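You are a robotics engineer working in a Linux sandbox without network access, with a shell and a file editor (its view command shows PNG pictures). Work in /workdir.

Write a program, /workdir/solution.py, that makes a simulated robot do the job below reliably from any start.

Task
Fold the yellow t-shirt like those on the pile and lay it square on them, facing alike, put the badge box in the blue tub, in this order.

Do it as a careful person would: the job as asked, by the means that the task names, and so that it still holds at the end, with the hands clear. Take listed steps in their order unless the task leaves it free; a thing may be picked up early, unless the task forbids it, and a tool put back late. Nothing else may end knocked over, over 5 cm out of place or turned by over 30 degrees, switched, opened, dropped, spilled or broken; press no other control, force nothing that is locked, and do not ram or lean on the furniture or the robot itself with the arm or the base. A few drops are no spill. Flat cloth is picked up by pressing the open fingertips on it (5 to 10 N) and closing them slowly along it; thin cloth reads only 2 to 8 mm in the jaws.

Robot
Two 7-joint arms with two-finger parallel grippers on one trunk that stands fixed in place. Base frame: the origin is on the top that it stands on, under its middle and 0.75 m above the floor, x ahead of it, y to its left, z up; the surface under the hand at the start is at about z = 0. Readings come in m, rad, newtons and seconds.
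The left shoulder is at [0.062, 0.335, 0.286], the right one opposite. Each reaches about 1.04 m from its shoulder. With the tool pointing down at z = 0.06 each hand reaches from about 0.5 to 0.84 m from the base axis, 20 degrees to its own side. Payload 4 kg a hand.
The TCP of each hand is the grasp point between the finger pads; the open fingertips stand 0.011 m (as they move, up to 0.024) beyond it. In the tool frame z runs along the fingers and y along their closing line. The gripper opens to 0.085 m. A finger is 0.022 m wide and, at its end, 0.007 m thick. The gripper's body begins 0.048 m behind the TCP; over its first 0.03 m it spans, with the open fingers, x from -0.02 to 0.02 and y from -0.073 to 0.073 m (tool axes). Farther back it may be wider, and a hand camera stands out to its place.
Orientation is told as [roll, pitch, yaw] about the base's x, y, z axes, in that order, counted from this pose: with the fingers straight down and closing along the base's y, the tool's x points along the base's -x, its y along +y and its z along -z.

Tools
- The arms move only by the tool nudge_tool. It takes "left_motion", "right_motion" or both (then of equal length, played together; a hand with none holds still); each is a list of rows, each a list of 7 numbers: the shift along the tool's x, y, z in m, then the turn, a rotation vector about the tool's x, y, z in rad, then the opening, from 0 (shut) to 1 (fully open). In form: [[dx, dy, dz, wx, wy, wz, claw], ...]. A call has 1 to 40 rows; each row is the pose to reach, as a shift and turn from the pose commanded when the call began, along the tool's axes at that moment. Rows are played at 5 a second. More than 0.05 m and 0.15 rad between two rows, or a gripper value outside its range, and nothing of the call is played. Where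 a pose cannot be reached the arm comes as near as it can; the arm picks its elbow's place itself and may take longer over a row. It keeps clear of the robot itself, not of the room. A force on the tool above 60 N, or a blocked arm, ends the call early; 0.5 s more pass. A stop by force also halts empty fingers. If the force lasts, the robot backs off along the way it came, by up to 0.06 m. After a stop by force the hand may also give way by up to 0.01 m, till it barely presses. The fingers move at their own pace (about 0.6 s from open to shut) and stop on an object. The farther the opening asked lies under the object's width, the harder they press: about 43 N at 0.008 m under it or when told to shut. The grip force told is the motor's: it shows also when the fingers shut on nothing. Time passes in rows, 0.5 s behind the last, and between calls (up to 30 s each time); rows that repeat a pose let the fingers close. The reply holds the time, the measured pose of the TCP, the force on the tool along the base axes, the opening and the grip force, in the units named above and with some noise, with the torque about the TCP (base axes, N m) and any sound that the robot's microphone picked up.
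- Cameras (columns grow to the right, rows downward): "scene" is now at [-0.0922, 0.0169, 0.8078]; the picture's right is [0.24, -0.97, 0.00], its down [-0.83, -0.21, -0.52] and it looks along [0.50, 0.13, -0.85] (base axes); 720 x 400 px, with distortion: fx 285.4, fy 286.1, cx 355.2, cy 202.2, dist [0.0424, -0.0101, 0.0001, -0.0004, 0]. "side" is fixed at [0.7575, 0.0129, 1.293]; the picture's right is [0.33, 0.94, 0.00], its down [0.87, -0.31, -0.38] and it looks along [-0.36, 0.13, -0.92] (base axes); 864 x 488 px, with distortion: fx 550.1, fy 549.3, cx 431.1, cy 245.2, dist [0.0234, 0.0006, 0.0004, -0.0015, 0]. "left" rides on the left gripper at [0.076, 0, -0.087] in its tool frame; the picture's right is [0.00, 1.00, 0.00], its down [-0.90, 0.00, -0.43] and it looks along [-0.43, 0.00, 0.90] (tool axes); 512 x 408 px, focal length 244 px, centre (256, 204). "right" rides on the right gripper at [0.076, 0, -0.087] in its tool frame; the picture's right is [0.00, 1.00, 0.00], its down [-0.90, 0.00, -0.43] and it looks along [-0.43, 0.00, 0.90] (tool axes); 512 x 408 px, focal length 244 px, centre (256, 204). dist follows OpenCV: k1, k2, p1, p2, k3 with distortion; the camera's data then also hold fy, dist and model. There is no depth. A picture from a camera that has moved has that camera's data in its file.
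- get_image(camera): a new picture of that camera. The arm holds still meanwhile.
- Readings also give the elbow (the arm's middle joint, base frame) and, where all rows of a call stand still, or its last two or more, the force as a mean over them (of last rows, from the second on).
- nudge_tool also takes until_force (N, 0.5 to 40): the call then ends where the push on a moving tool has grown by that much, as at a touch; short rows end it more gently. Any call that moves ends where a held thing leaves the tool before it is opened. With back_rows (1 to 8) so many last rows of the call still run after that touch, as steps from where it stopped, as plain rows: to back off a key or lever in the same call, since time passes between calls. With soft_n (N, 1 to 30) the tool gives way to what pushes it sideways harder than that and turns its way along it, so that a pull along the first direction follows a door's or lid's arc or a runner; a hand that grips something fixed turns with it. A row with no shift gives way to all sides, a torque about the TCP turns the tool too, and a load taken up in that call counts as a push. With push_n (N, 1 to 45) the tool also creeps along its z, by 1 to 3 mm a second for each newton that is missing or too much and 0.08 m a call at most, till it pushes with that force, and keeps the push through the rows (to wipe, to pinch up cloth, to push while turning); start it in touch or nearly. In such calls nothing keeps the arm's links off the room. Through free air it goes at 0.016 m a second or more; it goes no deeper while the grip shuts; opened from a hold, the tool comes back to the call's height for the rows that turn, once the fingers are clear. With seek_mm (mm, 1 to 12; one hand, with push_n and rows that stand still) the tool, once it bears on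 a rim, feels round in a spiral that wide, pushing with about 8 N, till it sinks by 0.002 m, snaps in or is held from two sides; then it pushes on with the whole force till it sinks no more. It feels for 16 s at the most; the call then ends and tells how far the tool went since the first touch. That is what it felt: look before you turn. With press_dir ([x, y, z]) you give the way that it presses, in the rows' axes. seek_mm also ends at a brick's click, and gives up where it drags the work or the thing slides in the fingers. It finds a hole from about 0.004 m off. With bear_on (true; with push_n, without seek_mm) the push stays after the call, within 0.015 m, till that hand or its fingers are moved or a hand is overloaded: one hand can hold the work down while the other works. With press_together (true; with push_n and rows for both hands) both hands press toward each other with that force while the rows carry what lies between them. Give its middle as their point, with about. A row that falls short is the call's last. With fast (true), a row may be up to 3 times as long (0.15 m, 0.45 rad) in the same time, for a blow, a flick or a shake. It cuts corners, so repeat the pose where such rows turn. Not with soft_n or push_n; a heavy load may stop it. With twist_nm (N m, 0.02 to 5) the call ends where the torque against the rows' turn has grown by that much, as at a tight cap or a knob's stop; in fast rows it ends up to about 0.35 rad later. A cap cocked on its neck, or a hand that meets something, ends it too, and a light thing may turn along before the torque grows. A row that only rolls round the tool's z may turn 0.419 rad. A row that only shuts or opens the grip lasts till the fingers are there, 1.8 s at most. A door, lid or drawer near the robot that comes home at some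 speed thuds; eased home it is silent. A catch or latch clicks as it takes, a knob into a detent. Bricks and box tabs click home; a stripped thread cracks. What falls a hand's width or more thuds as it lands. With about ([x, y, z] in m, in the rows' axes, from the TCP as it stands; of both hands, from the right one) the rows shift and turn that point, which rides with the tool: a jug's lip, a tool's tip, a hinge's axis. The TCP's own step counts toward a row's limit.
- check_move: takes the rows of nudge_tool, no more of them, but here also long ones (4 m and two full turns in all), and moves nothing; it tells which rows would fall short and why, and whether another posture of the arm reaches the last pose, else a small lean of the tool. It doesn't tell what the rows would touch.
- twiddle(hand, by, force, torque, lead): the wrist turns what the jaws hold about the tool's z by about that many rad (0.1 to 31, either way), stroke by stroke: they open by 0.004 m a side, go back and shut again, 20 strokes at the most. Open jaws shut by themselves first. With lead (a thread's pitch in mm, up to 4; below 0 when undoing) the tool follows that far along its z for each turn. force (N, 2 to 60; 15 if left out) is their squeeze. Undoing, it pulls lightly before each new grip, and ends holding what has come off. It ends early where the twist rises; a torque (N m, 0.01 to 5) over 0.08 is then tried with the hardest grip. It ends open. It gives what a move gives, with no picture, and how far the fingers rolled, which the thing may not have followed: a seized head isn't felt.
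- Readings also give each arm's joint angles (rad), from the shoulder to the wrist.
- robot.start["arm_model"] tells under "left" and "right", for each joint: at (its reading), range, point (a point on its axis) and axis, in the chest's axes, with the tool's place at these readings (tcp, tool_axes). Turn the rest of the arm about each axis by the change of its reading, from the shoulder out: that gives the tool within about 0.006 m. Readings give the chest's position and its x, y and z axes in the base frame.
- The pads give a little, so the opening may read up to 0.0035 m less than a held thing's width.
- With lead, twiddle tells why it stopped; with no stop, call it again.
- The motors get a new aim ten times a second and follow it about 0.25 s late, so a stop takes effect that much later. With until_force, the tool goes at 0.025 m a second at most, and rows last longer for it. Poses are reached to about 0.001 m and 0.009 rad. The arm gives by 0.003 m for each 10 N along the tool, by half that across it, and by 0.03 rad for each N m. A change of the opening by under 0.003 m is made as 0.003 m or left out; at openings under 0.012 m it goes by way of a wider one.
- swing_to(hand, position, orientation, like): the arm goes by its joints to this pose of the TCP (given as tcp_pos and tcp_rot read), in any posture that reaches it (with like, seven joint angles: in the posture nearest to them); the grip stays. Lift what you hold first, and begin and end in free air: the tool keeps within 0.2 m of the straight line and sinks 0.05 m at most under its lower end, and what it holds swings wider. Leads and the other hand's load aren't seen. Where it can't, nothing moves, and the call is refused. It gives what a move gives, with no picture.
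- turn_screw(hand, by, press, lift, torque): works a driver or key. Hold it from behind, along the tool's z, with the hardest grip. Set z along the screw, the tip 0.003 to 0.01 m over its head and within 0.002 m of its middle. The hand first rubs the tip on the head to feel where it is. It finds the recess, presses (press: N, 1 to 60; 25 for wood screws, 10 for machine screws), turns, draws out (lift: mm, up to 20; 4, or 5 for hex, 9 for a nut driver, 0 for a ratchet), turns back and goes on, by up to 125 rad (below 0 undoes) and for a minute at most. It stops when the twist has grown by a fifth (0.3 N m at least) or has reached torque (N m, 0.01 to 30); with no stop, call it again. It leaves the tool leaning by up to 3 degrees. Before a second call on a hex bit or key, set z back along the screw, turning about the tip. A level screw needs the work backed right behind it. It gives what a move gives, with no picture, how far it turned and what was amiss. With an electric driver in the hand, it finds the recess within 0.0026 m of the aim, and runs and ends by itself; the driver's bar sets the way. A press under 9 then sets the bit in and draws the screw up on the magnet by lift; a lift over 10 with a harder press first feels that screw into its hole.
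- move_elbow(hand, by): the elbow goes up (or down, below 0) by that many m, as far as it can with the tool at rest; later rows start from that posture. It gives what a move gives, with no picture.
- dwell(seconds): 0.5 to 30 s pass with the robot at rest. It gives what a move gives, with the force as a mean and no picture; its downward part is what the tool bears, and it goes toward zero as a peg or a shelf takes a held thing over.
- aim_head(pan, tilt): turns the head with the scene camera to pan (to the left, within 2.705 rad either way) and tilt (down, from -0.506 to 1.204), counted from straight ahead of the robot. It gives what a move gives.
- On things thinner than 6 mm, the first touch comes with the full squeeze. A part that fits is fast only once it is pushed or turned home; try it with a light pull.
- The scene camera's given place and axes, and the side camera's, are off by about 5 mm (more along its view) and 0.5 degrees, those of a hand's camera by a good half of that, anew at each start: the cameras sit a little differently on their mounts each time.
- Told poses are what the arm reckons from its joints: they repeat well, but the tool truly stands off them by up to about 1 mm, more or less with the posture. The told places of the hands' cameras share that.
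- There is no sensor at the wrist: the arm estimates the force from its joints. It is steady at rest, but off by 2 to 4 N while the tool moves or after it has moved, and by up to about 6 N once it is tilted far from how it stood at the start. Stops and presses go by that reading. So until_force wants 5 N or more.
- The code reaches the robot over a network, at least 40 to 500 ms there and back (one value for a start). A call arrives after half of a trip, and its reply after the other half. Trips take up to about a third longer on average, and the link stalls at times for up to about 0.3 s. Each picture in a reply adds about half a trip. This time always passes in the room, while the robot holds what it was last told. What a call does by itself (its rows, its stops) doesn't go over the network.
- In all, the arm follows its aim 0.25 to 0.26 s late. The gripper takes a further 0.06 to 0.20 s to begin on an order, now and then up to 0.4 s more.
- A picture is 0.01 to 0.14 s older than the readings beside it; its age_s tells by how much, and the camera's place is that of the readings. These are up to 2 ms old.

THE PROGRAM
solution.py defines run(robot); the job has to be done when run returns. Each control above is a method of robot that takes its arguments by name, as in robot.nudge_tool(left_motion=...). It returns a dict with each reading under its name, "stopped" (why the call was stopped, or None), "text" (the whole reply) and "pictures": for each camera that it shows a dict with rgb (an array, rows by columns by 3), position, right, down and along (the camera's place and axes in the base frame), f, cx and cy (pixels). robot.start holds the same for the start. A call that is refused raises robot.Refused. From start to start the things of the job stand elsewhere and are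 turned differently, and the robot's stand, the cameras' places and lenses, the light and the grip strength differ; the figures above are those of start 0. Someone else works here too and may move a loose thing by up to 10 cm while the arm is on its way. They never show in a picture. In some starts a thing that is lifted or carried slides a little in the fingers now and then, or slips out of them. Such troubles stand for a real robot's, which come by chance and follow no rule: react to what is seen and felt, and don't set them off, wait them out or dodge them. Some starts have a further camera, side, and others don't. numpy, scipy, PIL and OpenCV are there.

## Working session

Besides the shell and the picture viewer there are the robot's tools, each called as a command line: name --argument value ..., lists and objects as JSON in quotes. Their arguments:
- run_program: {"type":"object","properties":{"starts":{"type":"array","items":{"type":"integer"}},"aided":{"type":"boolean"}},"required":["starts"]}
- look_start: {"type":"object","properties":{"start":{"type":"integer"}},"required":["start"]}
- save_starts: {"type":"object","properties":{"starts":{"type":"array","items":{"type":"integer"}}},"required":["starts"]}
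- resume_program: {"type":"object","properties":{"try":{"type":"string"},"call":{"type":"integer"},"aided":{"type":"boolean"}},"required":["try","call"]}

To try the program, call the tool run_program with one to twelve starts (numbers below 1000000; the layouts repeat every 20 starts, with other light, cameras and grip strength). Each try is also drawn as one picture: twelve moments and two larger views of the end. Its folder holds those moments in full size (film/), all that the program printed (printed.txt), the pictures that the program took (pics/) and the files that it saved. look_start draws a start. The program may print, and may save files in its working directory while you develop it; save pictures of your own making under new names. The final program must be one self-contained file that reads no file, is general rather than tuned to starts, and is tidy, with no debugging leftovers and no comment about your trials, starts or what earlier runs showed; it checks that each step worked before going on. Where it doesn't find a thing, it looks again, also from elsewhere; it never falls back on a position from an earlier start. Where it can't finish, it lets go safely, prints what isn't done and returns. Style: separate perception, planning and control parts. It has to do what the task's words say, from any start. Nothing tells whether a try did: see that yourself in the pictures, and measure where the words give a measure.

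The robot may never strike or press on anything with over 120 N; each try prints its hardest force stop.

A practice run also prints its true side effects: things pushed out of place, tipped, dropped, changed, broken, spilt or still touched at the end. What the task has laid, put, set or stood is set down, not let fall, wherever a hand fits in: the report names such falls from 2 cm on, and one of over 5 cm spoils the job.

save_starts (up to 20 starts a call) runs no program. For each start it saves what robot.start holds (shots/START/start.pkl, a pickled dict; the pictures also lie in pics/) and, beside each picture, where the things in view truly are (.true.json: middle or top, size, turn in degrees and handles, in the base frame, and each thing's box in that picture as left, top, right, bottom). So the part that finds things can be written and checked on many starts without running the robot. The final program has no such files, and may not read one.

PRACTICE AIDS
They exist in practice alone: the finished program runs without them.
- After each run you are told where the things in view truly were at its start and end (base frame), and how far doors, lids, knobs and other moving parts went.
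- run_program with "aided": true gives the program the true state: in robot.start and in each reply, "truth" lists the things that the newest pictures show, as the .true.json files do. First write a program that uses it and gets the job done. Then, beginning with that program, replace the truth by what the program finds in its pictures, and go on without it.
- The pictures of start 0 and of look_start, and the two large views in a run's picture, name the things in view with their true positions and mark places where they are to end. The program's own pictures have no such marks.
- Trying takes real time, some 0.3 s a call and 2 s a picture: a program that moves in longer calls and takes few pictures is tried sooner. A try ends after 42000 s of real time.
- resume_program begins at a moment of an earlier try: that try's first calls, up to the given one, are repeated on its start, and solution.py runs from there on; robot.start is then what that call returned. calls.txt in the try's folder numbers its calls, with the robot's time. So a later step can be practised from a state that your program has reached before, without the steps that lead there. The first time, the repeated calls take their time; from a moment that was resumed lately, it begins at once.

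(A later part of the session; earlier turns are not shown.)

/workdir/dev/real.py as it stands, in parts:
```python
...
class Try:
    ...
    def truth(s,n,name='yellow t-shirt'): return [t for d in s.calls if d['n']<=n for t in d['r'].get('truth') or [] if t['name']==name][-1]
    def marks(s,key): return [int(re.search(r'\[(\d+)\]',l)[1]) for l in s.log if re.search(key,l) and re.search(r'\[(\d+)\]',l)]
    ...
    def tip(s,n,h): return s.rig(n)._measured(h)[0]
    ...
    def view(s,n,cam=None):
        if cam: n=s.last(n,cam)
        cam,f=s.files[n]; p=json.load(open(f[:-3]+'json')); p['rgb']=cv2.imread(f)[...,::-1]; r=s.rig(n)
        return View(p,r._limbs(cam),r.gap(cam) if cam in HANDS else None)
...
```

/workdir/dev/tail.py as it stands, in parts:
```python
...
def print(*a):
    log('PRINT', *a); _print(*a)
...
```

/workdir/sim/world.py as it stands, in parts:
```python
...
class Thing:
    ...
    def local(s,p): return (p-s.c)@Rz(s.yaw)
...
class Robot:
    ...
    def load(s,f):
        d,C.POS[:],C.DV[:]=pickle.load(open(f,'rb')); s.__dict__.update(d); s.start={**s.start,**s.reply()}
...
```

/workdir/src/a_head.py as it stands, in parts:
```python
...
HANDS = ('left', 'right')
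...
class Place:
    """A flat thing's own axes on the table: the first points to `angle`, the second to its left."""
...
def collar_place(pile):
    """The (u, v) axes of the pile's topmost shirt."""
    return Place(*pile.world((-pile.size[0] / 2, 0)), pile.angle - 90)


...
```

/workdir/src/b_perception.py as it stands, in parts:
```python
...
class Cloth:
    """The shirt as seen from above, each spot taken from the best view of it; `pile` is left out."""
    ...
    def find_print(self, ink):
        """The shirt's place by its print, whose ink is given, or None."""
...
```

View /workdir/sim/v2.png

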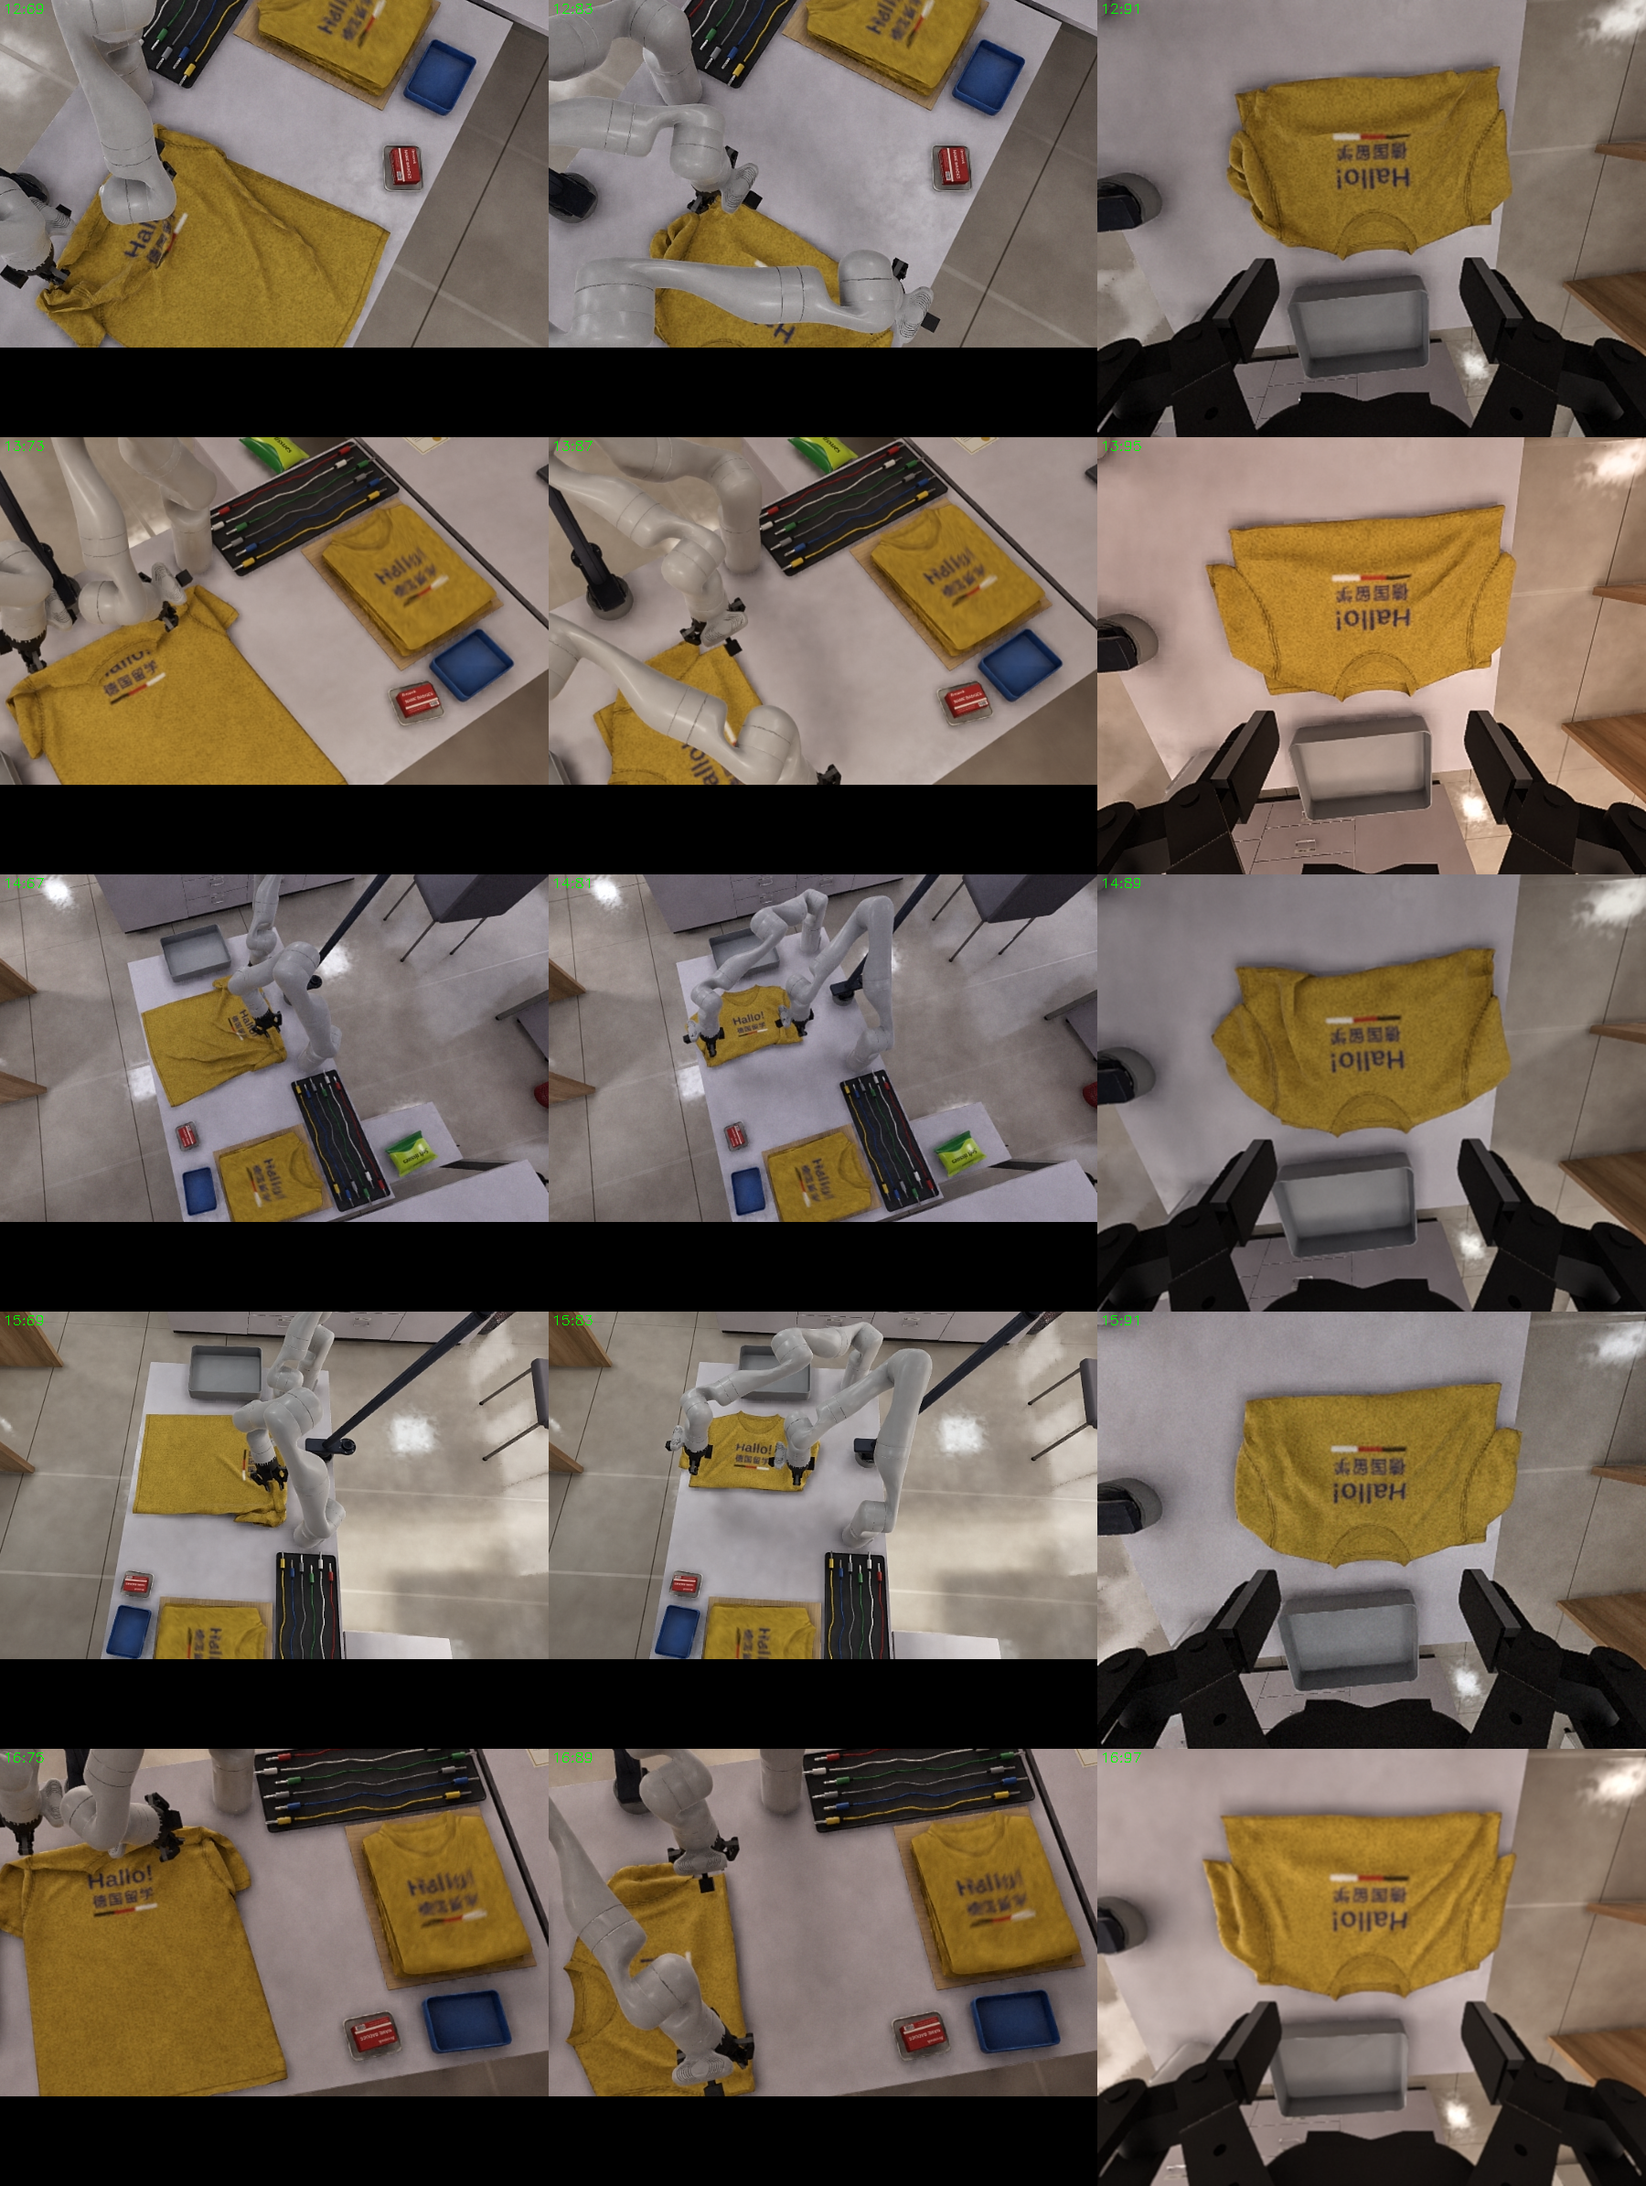

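View /workdir/sim/v1.png

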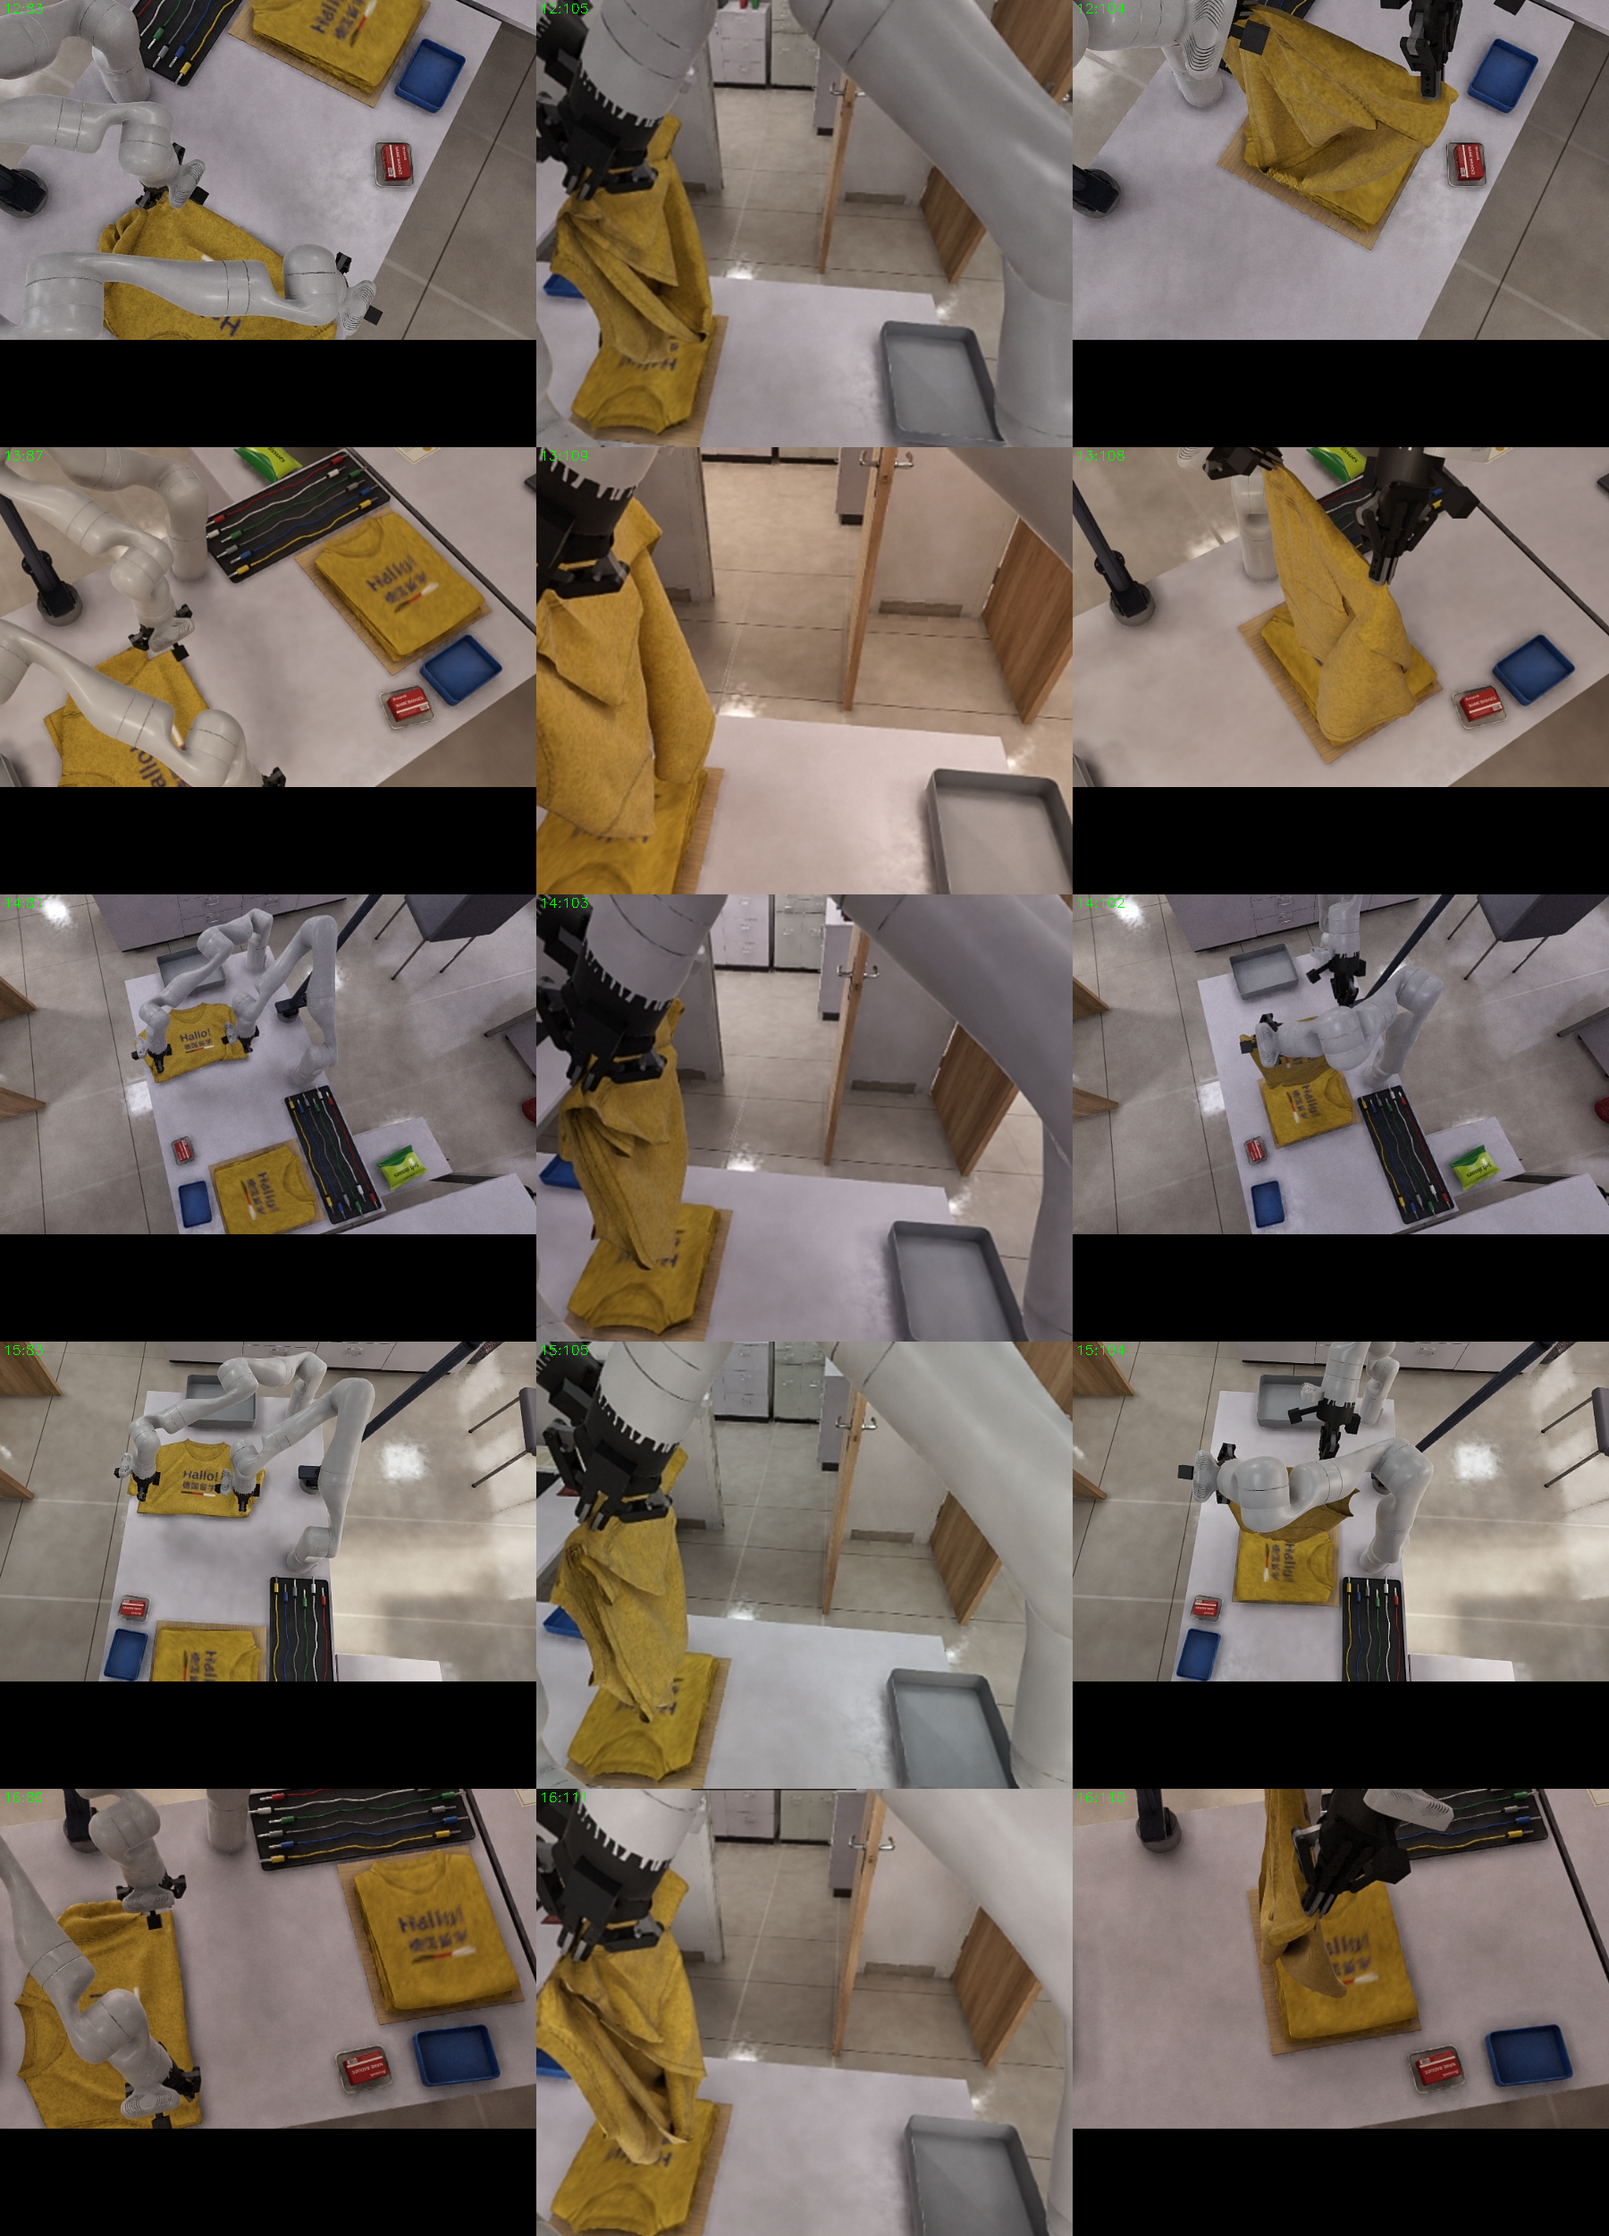

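```bash
cd /workdir; cat > dev/an1.py <<'E'
import sys; sys.path.insert(0,'/workdir/dev')
from real import *
run=sys.argv[1]
for lane in map(int,sys.argv[2].split(',')):
    T=Try(run,lane); 
    for n0,n1 in zip(T.marks(r'> .*lay_on_pile'),T.marks(r'< .*lay_on_pile')):
        nh=max(m for m in T.marks(r'< .*is_halved') if m<=n0); cl=Cloth([T.view(nh,'right')],T.pile(nh)); pl=cl.find_print(np.load(T.dir+'/ink.npy'))
        t=T.truth(nh); print('==',lane,'place',pl.origin,round(pl.angle,1))
        print('  halved: corners',pl.local(np.array(t['own_corners'])).tolist().__repr__()[:0],np.round(pl.local(np.array(t['own_corners'])),3).tolist(),'neck',pl.local(np.array(t['neck'])))
        for d in T.calls:
            if n0<d['n']<=n1 and d['name']=='nudge_tool':
                n=d['n']; r=d['r']; print('  ',n,'w',r['left_width'],r['right_width'],'g',r['left_grip_force'],r['right_grip_force'],*( [pl.local(T.tip(n,h)) for h in HANDS] if 'push_n' in d['kw'] else []), r['stopped'] or '')
        pile=T.pile(n1); cp=collar_place(pile)
        for n in [k for k,(c,f) in T.files.items() if n0<k<=n1+1 and c=='side']:
            t=T.truth(n); c=np.array(t['own_corners']+[t['neck']]); print('  ',n,np.round(np.c_[cp.local(c),c[:,2]],3).tolist(),'hands',*[np.r_[cp.local(T.tip(n,h)),T.tip(n,h)[2]] for h in HANDS])
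E
python dev/an1.py 012 12,13,14,15,16
```

```text
== 12 place [ 0.465 -0.177] -2.3
  halved: corners  [[0.246, 0.056], [-0.196, 0.053], [-0.271, 0.175], [0.228, 0.135]] neck [-0.003  0.007]
   99 w 0.046 0.0456 g 1.1 0.5 
   100 w 0.0051 0.0059 g 37.8 8.8 [0.146 0.325] [0.147 0.081] 
   103 w 0.0043 0.0055 g 37.8 6.7 
   106 w 0.0039 0.0055 g 37.6 6.3 
   110 w 0.0394 0.0406 g 0.1 0.0 
   104 [[0.097, 0.074, 0.5], [0.184, 0.126, 0.233], [0.056, 0.145, 0.105], [0.096, 0.154, 0.463], [0.082, 0.01, 0.458]] hands [0.087 0.327 0.592] [0.085 0.078 0.59 ]
   109 [[0.039, 0.074, 0.054], [0.076, 0.134, 0.052], [0.045, 0.144, 0.046], [-0.041, 0.149, 0.061], [-0.001, 0.004, 0.047]] hands [0.123 0.325 0.067] [0.125 0.081 0.067]
   111 [[0.038, 0.075, 0.052], [0.076, 0.134, 0.052], [0.045, 0.144, 0.046], [-0.042, 0.149, 0.061], [-0.002, 0.004, 0.047]] hands [0.187 0.325 0.157] [0.188 0.08  0.157]
== 13 place [ 0.47  -0.181] -1.9
  halved: corners  [[0.251, 0.055], [-0.233, 0.023], [-0.232, 0.162], [0.279, 0.161]] neck [-0.003  0.014]
   103 w 0.0455 0.0452 g 0.8 0.8 
   104 w 0.0043 0.0049 g 8.0 10.1 [0.149 0.327] [0.151 0.084] 
   107 w 0.004 0.0043 g 6.0 8.0 
   110 w 0.004 0.0043 g 6.4 8.6 
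   114 w 0.0392 0.0392 g 0.0 0.0 
   108 [[0.019, 0.355, 0.253], [0.122, 0.279, 0.073], [0.081, 0.141, 0.101], [0.098, 0.147, 0.398], [0.065, 0.013, 0.459]] hands [0.088 0.325 0.592] [0.084 0.079 0.587]
   113 [[-0.094, 0.338, 0.047], [0.132, 0.28, 0.046], [0.088, 0.139, 0.046], [-0.059, 0.14, 0.056], [0.005, 0.006, 0.047]] hands [0.123 0.327 0.067] [0.125 0.082 0.067]
   115 [[-0.094, 0.34, 0.047], [0.132, 0.28, 0.046], [0.088, 0.139, 0.046], [-0.06, 0.14, 0.056], [0.004, 0.006, 0.047]] hands [0.186 0.326 0.157] [0.189 0.082 0.158]
== 14 place [ 0.464 -0.19 ] -1.9
  halved: corners  [[0.255, 0.092], [-0.182, 0.047], [-0.243, 0.204], [0.25, 0.145]] neck [0.002 0.018]
   97 w 0.0455 0.0453 g 0.3 0.5 
   98 w 0.0044 0.0071 g 30.4 11.6 [0.147 0.324] [0.147 0.079] 
   101 w 0.0039 0.0048 g 31.1 30.8 
   104 w 0.0039 0.0048 g 30.4 31.3 
   108 w 0.0389 0.0396 g 0.0 0.0 
   102 [[0.111, 0.084, 0.465], [0.089, 0.031, 0.246], [0.072, 0.141, 0.107], [0.113, 0.176, 0.41], [0.072, 0.014, 0.466]] hands [0.093 0.321 0.59 ] [0.088 0.077 0.583]
   107 [[0.01, 0.075, 0.05], [-0.06, 0.034, 0.047], [0.07, 0.135, 0.046], [-0.043, 0.162, 0.063], [0.008, 0.013, 0.049]] hands [0.121 0.323 0.066] [0.124 0.08  0.068]
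   109 [[0.01, 0.074, 0.05], [-0.06, 0.034, 0.047], [0.07, 0.135, 0.046], [-0.044, 0.162, 0.062], [0.005, 0.013, 0.047]] hands [0.184 0.324 0.157] [0.187 0.08  0.157]
== 15 place [ 0.451 -0.178] -3.2
  halved: corners  [[0.26, 0.057], [-0.195, 0.05], [-0.204, 0.169], [0.264, 0.188]] neck [0.001 0.017]
   99 w 0.0451 0.0451 g 0.3 0.7 
   100 w 0.0065 0.0079 g 11.0 16.6 [0.149 0.333] [0.147 0.097] 
   103 w 0.0043 0.0067 g 35.8 11.7 
   106 w 0.004 0.0065 g 35.3 11.5 
   110 w 0.0391 0.0415 g 0.0 0.1 
   104 [[0.094, 0.059, 0.483], [0.082, 0.031, 0.222], [0.057, 0.139, 0.109], [0.107, 0.176, 0.407], [0.072, 0.014, 0.464]] hands [0.088 0.33  0.591] [0.087 0.095 0.588]
   109 [[0.03, 0.053, 0.047], [-0.033, 0.034, 0.047], [0.051, 0.14, 0.046], [-0.049, 0.162, 0.069], [0.002, 0.014, 0.047]] hands [0.121 0.331 0.066] [0.123 0.096 0.066]
   111 [[0.029, 0.053, 0.047], [-0.033, 0.034, 0.047], [0.051, 0.14, 0.046], [-0.05, 0.162, 0.069], [0.0, 0.014, 0.047]] hands [0.183 0.331 0.157] [0.187 0.096 0.156]
== 16 place [ 0.476 -0.177] -0.7
  halved: corners  [[0.236, 0.055], [-0.232, 0.041], [-0.249, 0.155], [0.274, 0.149]] neck [-0.004  0.005]
   105 w 0.0456 0.0456 g 0.7 0.7 
   106 w 0.0048 0.0044 g 40.7 40.7 [0.149 0.331] [0.147 0.091] 
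   109 w 0.0044 0.004 g 40.9 41.1 
   112 w 0.004 0.004 g 41.0 40.7 
   116 w 0.0393 0.0393 g 0.1 0.2 
   110 [[0.103, 0.078, 0.498], [0.143, 0.118, 0.208], [0.051, 0.124, 0.105], [0.113, 0.15, 0.413], [0.082, 0.011, 0.458]] hands [0.087 0.329 0.588] [0.085 0.091 0.586]
   115 [[0.045, 0.081, 0.054], [0.034, 0.098, 0.055], [0.053, 0.122, 0.046], [-0.049, 0.138, 0.058], [0.006, 0.004, 0.047]] hands [0.124 0.332 0.065] [0.125 0.092 0.065]
   117 [[0.044, 0.081, 0.053], [0.034, 0.098, 0.056], [0.053, 0.122, 0.046], [-0.049, 0.138, 0.058], [0.006, 0.004, 0.047]] hands [0.185 0.332 0.154] [0.188 0.092 0.155]
```

```bash
cd /workdir; cat > dev/an2.py <<'E'
import sys; sys.path.insert(0,'/workdir/dev')
from real import *
for d in sorted(glob.glob('/workdir/runs/00[5-8]_*start*')+glob.glob('/workdir/runs/01[2-9]_*start*')):
    if not os.path.exists(d+'/calls.jsonl'): continue
    C=[c for c in map(json.loads,open(d+'/calls.jsonl')) if 'r' in c and c['name']=='nudge_tool']; out=[]
    for i,c in enumerate(C):
        if 'push_n' in c['kw']:
            s=f"[{c['n']}]"
            for h in HANDS:
                if h+'_motion' in c['kw']:
                    s+=f" {h[0]}:"+'>'.join(f"{x['r'][h+'_width']*1e3:.1f}/{x['r'][h+'_grip_force']:.0f}" for x in C[i:i+2])
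            out.append(s)
    if out: print(d[-12:],' | '.join(out))
E
python dev/an2.py; python dev/pick.py 012 4 450 '< .*lay_on_pile-2:left' '< .*lay_on_pile-2:right' '< .*lay_on_pile-1:left' '< .*lay_on_pile-1:right'
```

```text
s/006_start0 [63] r:4.3/6>4.1/5 | [76] l:4.8/13 r:4.3/43
s/006_start1 [79] r:4.4/10>4.1/8 | [94] r:5.2/29>4.8/28
/006_start10 [79] r:5.6/6>3.6/32
/006_start11 [84] r:4.8/9>4.1/7 | [99] r:4.4/34>4.4/35
s/006_start2 [83] r:5.3/5>3.2/41
s/006_start4 [79] r:4.8/6>4.1/4 | [92] l:6.7/12>6.0/9 r:4.1/8>4.1/8
s/006_start6 [77] r:4.5/8>3.9/8 | [92] r:3.9/6>3.9/5
s/006_start7 [73] r:4.1/25>4.1/25 | [88] r:6.5/14>6.5/14
s/006_start8 [83] r:4.4/6>4.4/6 | [98] r:4.4/26
s/007_start0 [33] l:0.0/32>0.0/31 r:0.0/34>0.0/34 | [45] l:0.0/35>0.0/35 r:0.0/35>0.0/34 | [68] l:0.0/30>0.0/31 r:0.0/33>0.0/33
s/007_start1 [33] l:21.8/0>0.0/22 r:22.6/0>0.0/23 | [47] l:0.0/24>0.0/23 r:0.0/24>0.0/24
s/007_start2 [33] l:0.0/33>0.0/33 r:0.0/33>0.0/33 | [45] l:0.0/30>0.0/30 r:0.0/33>0.0/33 | [63] l:0.0/33>0.0/33 r:0.0/33>0.0/33
s/008_start0 [59] l:5.3/6>3.1/43 r:4.8/8>4.3/7 | [75] l:4.8/10>4.3/8 r:5.3/7>4.8/5 | [95] r:7.9/17>7.2/14
s/008_start1 [63] l:4.4/6>4.1/5 r:5.2/6>4.8/3 | [79] l:3.7/29>3.3/29 r:3.7/9>3.3/9 | [104] l:4.4/8>4.1/7 r:5.2/19>4.8/18
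s/008_start2 [101] r:7.6/8>4.8/41
s/008_start4 [67] l:4.1/12>3.6/12 r:3.6/34>3.1/35 | [83] l:4.8/9>4.3/7 r:4.8/7>4.3/5 | [108] l:4.3/8>4.1/6 r:5.3/9>4.3/6
s/008_start7 [71] l:5.4/5>4.4/3 r:4.1/25>3.7/25 | [89] l:4.1/25>4.1/25 r:4.8/7>4.4/6 | [107] r:4.4/25
/012_start12 [61] l:4.7/7>4.3/5 r:2.7/14>2.0/11 | [75] l:3.5/38>3.1/38 r:4.3/8>4.3/7 | [100] l:5.1/38>4.3/38 r:5.9/9>5.5/7
/012_start13 [65] l:4.3/12>4.0/11 r:4.3/6>4.0/5 | [79] l:4.0/38>3.6/38 r:4.9/10>4.0/8 | [104] l:4.3/8>4.0/6 r:4.9/10>4.3/8
/012_start14 [59] l:3.9/8>3.9/8 r:3.7/4>2.3/31 | [73] l:4.8/5>3.9/4 r:4.4/9>3.7/7 | [98] l:4.4/30>3.9/31 r:7.1/12>4.8/31
/012_start15 [61] l:3.6/36>3.6/36 r:4.3/36>4.0/36 | [75] l:4.3/35>4.3/36 r:4.0/36>4.0/36 | [100] l:6.5/11>4.3/36 r:7.9/17>6.7/12
/012_start16 [67] l:4.4/11>4.0/9 r:4.4/11>4.0/8 | [81] l:4.4/7>4.0/7 r:4.0/14>3.6/13 | [106] l:4.8/41>4.4/41 r:4.4/41>4.0/41
```

View /workdir/sim/v.png

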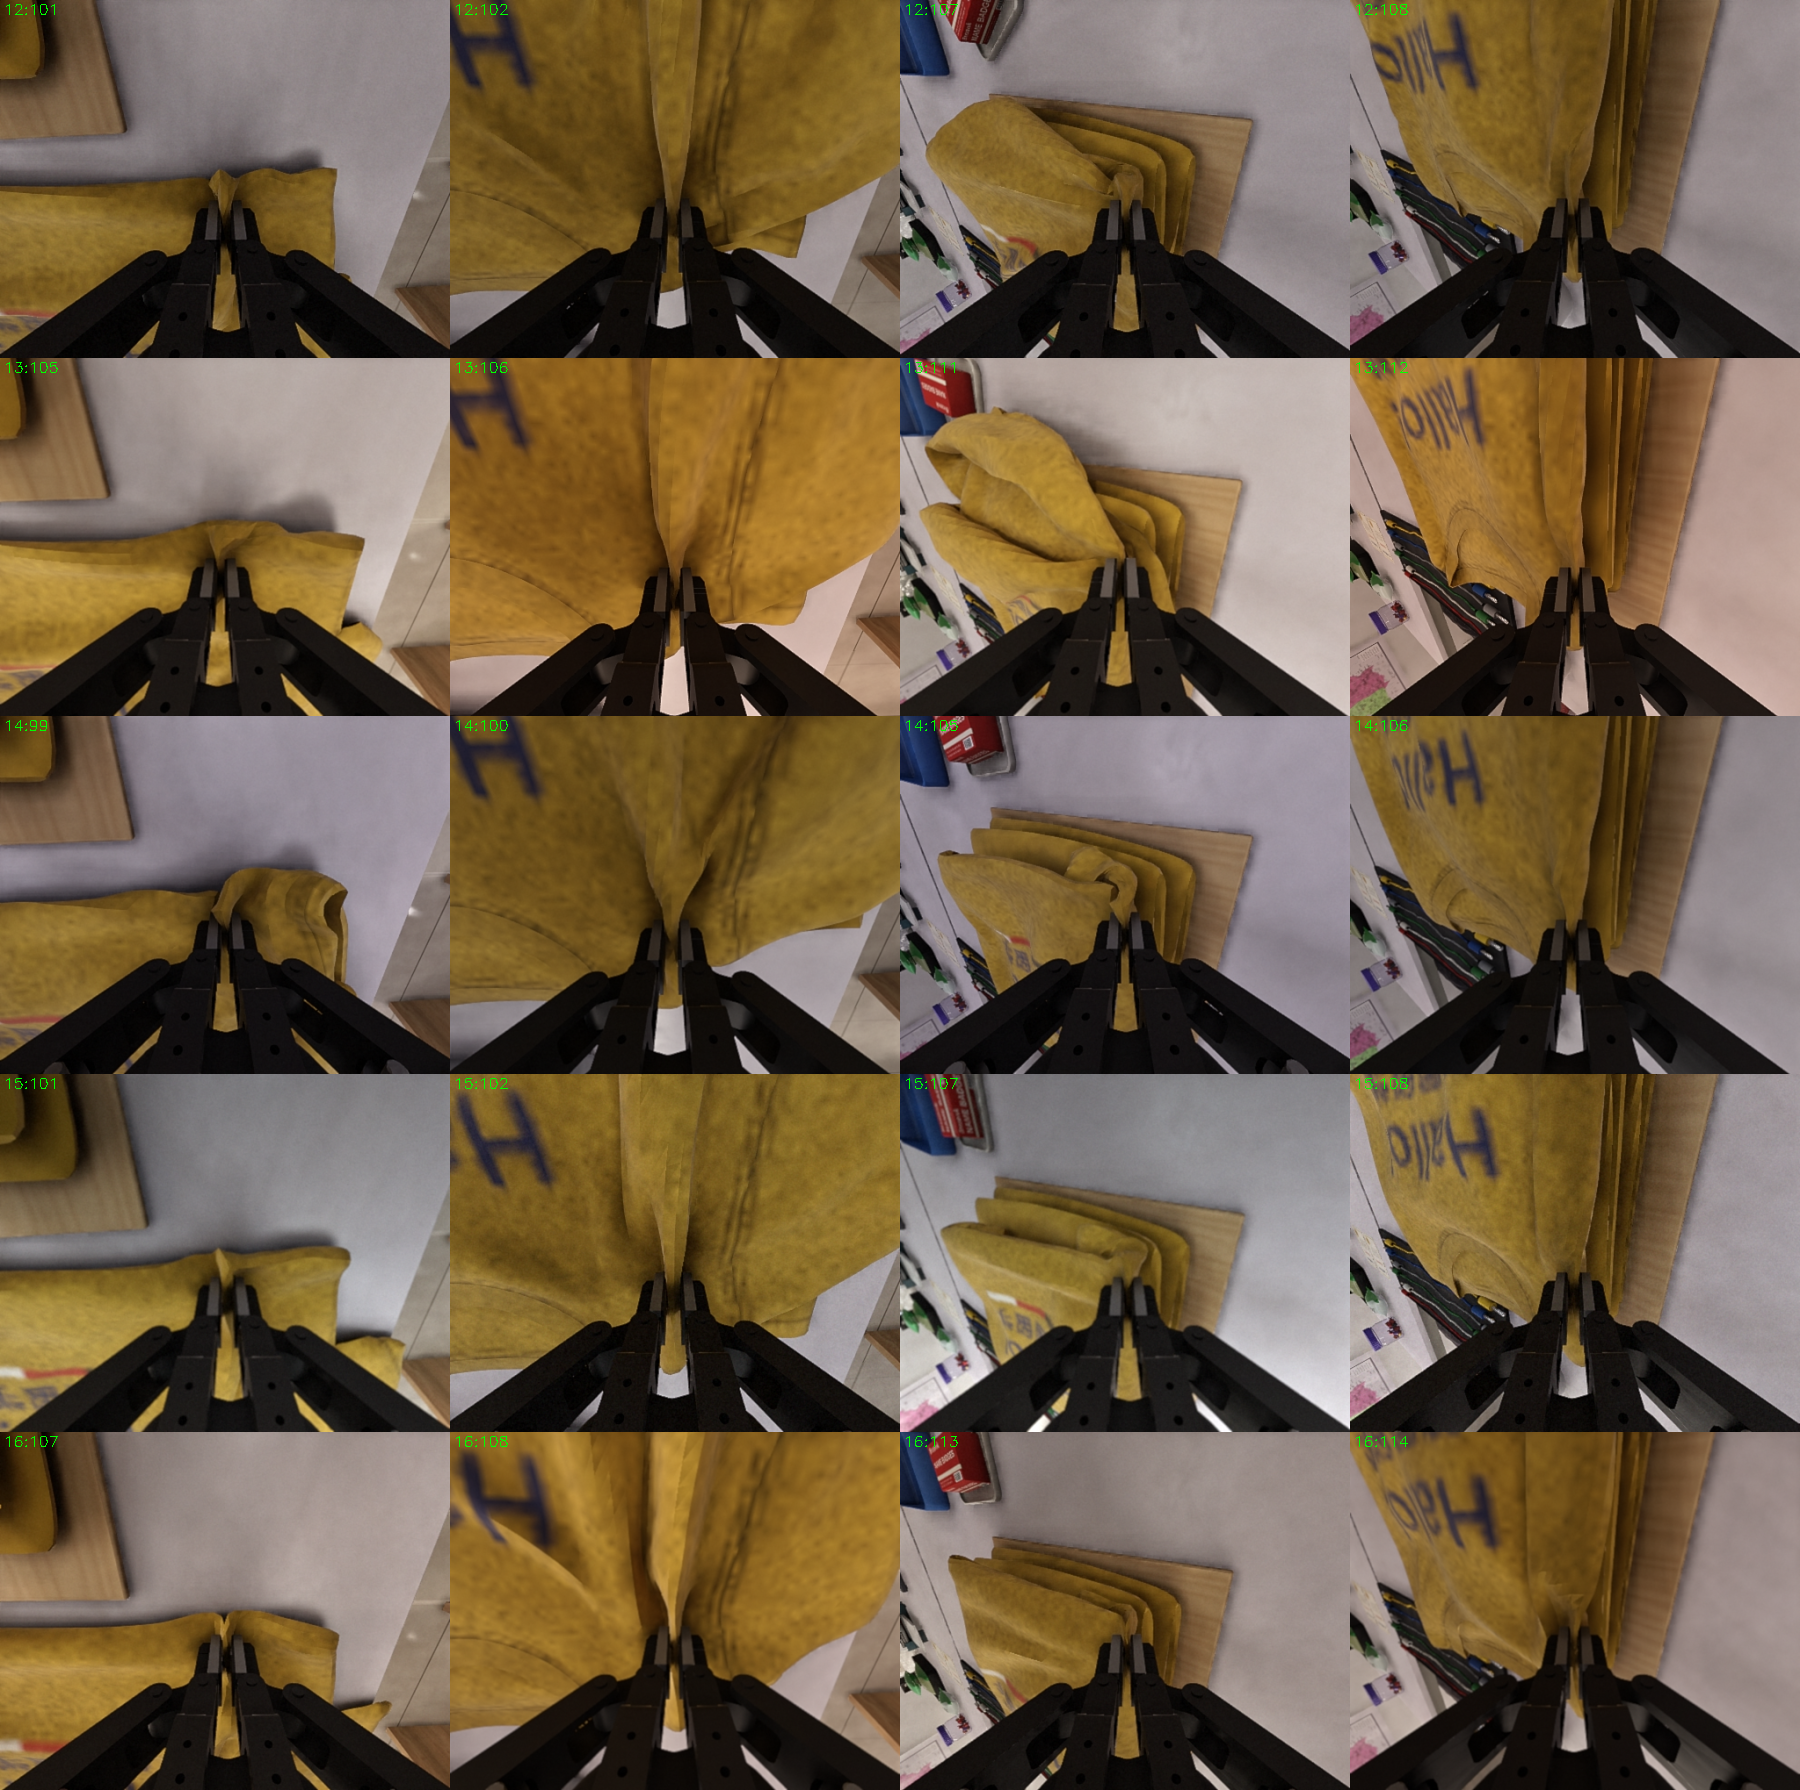

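```bash
cd /workdir; cat > dev/an3.py <<'E'
import sys; sys.path.insert(0,'/workdir/dev')
from real import *
for run,lanes in (('012',(12,13,14,15,16)),('008',(1,4))):
  for lane in lanes:
    T=Try(run,lane); 
    for n0 in T.marks(r'> .*lay_on_pile'):
        nh=max(m for m in T.marks(r'< .*is_halved') if m<=n0); 
        l=[l for l in T.log if 'look_closely (' in l][-1]; v=[float(x) for x in re.findall(r'-?\d+\.?\d*',l.split('P(')[1])]; pl=Place(*v)
        n=[d['n'] for d in T.calls if d['n']>n0 and 'push_n' in d['kw']][0]
        f=lambda t: pl.local(np.array(t['own_corners']+[t['neck']]))
        a,b=f(T.truth(nh)),f(T.truth(n+2)); print(run,lane,'corner0',a[0],'moved',np.round((b-a)*1e3).astype(int).tolist(),'tips',[pl.local(T.tip(n,h)) for h in HANDS],[round(T.tip(n,h)[2],4) for h in HANDS])
for lane in (12,13,14,15,16):
    T=Try('012',lane); n=T.marks(r'< .*lies_square')[0]; t=T.truth(n); pile=T.pile(n); print(lane,{k:v for k,v in t.items() if k not in('box','own_corners','name')})
    print('    ',pile.local(np.array(t['corners'])).round(3).tolist(), pile.size)
print([t for t in T.calls[0]['r']['truth'] if 'folded' in t['name']])
E
python dev/an3.py
```

```text
012 12 corner0 [0.246 0.055] moved [[-21, -4], [9, -1], [3, -3], [-12, -2], [17, 3]] tips [array([0.148, 0.325]), array([0.148, 0.081])] [np.float64(0.0052), np.float64(0.0044)]
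012 13 corner0 [0.25  0.056] moved [[-18, -5], [18, -3], [9, -2], [5, -11], [22, 2]] tips [array([0.148, 0.327]), array([0.15 , 0.085])] [np.float64(0.0049), np.float64(0.0043)]
012 14 corner0 [0.255 0.092] moved [[0, -3], [13, -11], [0, -4], [-9, -4], [21, 1]] tips [array([0.146, 0.324]), array([0.147, 0.079])] [np.float64(0.0047), np.float64(0.0048)]
012 15 corner0 [0.259 0.056] moved [[-16, -2], [16, -3], [3, 0], [-2, 1], [20, 5]] tips [array([0.15 , 0.332]), array([0.147, 0.096])] [np.float64(0.0042), np.float64(0.0041)]
012 16 corner0 [0.236 0.056] moved [[-16, 2], [16, -1], [4, 1], [5, -10], [21, 2]] tips [array([0.147, 0.331]), array([0.147, 0.092])] [np.float64(0.0049), np.float64(0.0045)]Traceback (most recent call last):
  File "/workdir/dev/an3.py", line 7, in <module>
    nh=max(m for m in T.marks(r'< .*is_halved') if m<=n0);
ValueError: max() iterable argument is empty
```

```bash
cd /workdir; sed -i "s/,('008',(1,4)))/,)/" dev/an3.py; python dev/an3.py | tail -11 | cut -c1-900; grep -h "folded yellow" runs/012_start12/pics/*.true.json 2>/dev/null | head -2; ls runs/012_start12/film | head -30
```

```text
12 {'centre': [0.398, 0.362, 0.061], 'corners': [[0.529, 0.491, 0.086], [0.201, 0.486, 0.057], [0.231, 0.222, 0.064], [0.552, 0.241, 0.071]], 'top_z': 0.103, 'lies_open': 0.3, 'neck': [0.199, 0.363, 0.047]}
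     [[0.154, 0.124], [-0.174, 0.125], [-0.148, -0.139], [0.173, -0.126]] [0.364 0.289 0.045]
13 {'centre': [0.435, 0.35, 0.059], 'corners': [[0.608, 0.465, 0.035], [0.197, 0.462, 0.056], [0.237, 0.21, 0.055], [0.539, 0.234, 0.046]], 'top_z': 0.117, 'lies_open': 0.29, 'neck': [0.196, 0.35, 0.047]}
     [[0.239, 0.104], [-0.172, 0.108], [-0.137, -0.145], [0.166, -0.126]] [0.363 0.289 0.045]
14 {'centre': [0.388, 0.353, 0.058], 'corners': [[0.529, 0.466, 0.077], [0.215, 0.487, 0.049], [0.24, 0.205, 0.054], [0.552, 0.226, 0.061]], 'top_z': 0.093, 'lies_open': 0.27, 'neck': [0.21, 0.346, 0.047]}
     [[0.155, 0.109], [-0.159, 0.136], [-0.139, -0.147], [0.174, -0.131]] [0.359 0.284 0.044]
15 {'centre': [0.389, 0.355, 0.059], 'corners': [[0.525, 0.485, 0.077], [0.22, 0.497, 0.055], [0.244, 0.208, 0.058], [0.559, 0.228, 0.068]], 'top_z': 0.094, 'lies_open': 0.27, 'neck': [0.213, 0.352, 0.047]}
     [[0.148, 0.127], [-0.156, 0.145], [-0.138, -0.145], [0.178, -0.13]] [0.361 0.285 0.044]
16 {'centre': [0.393, 0.343, 0.062], 'corners': [[0.567, 0.43, 0.077], [0.196, 0.456, 0.057], [0.235, 0.206, 0.067], [0.554, 0.227, 0.065]], 'top_z': 0.097, 'lies_open': 0.26, 'neck': [0.201, 0.345, 0.047]}
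     [[0.189, 0.079], [-0.182, 0.105], [-0.143, -0.145], [0.176, -0.124]] [0.362 0.287 0.043]
[{'name': 'folded yellow t-shirt', 'centre': [0.376, 0.732, 0.035], 'size': [0.286, 0.372, 0.02], 'yaw': 91.0, 'tilt': 0, 'foot_top_z': [0.026, 0.045]}, {'name': 'folded yellow t-shirt', 'centre': [0.37, 0.728, 0.015], 'size': [0.286, 0.372, 0.02], 'yaw': 89.0, 'tilt': 0, 'foot_top_z': [0.002, 0.028]}]
00_0s.png
01_30s.png
02_59s.png
03_75s.png
04_88s.png
05_99s.png
06_122s.png
07_151s.png
08_176s.png
09_207s.png
10_248s.png
11_302s.png
```

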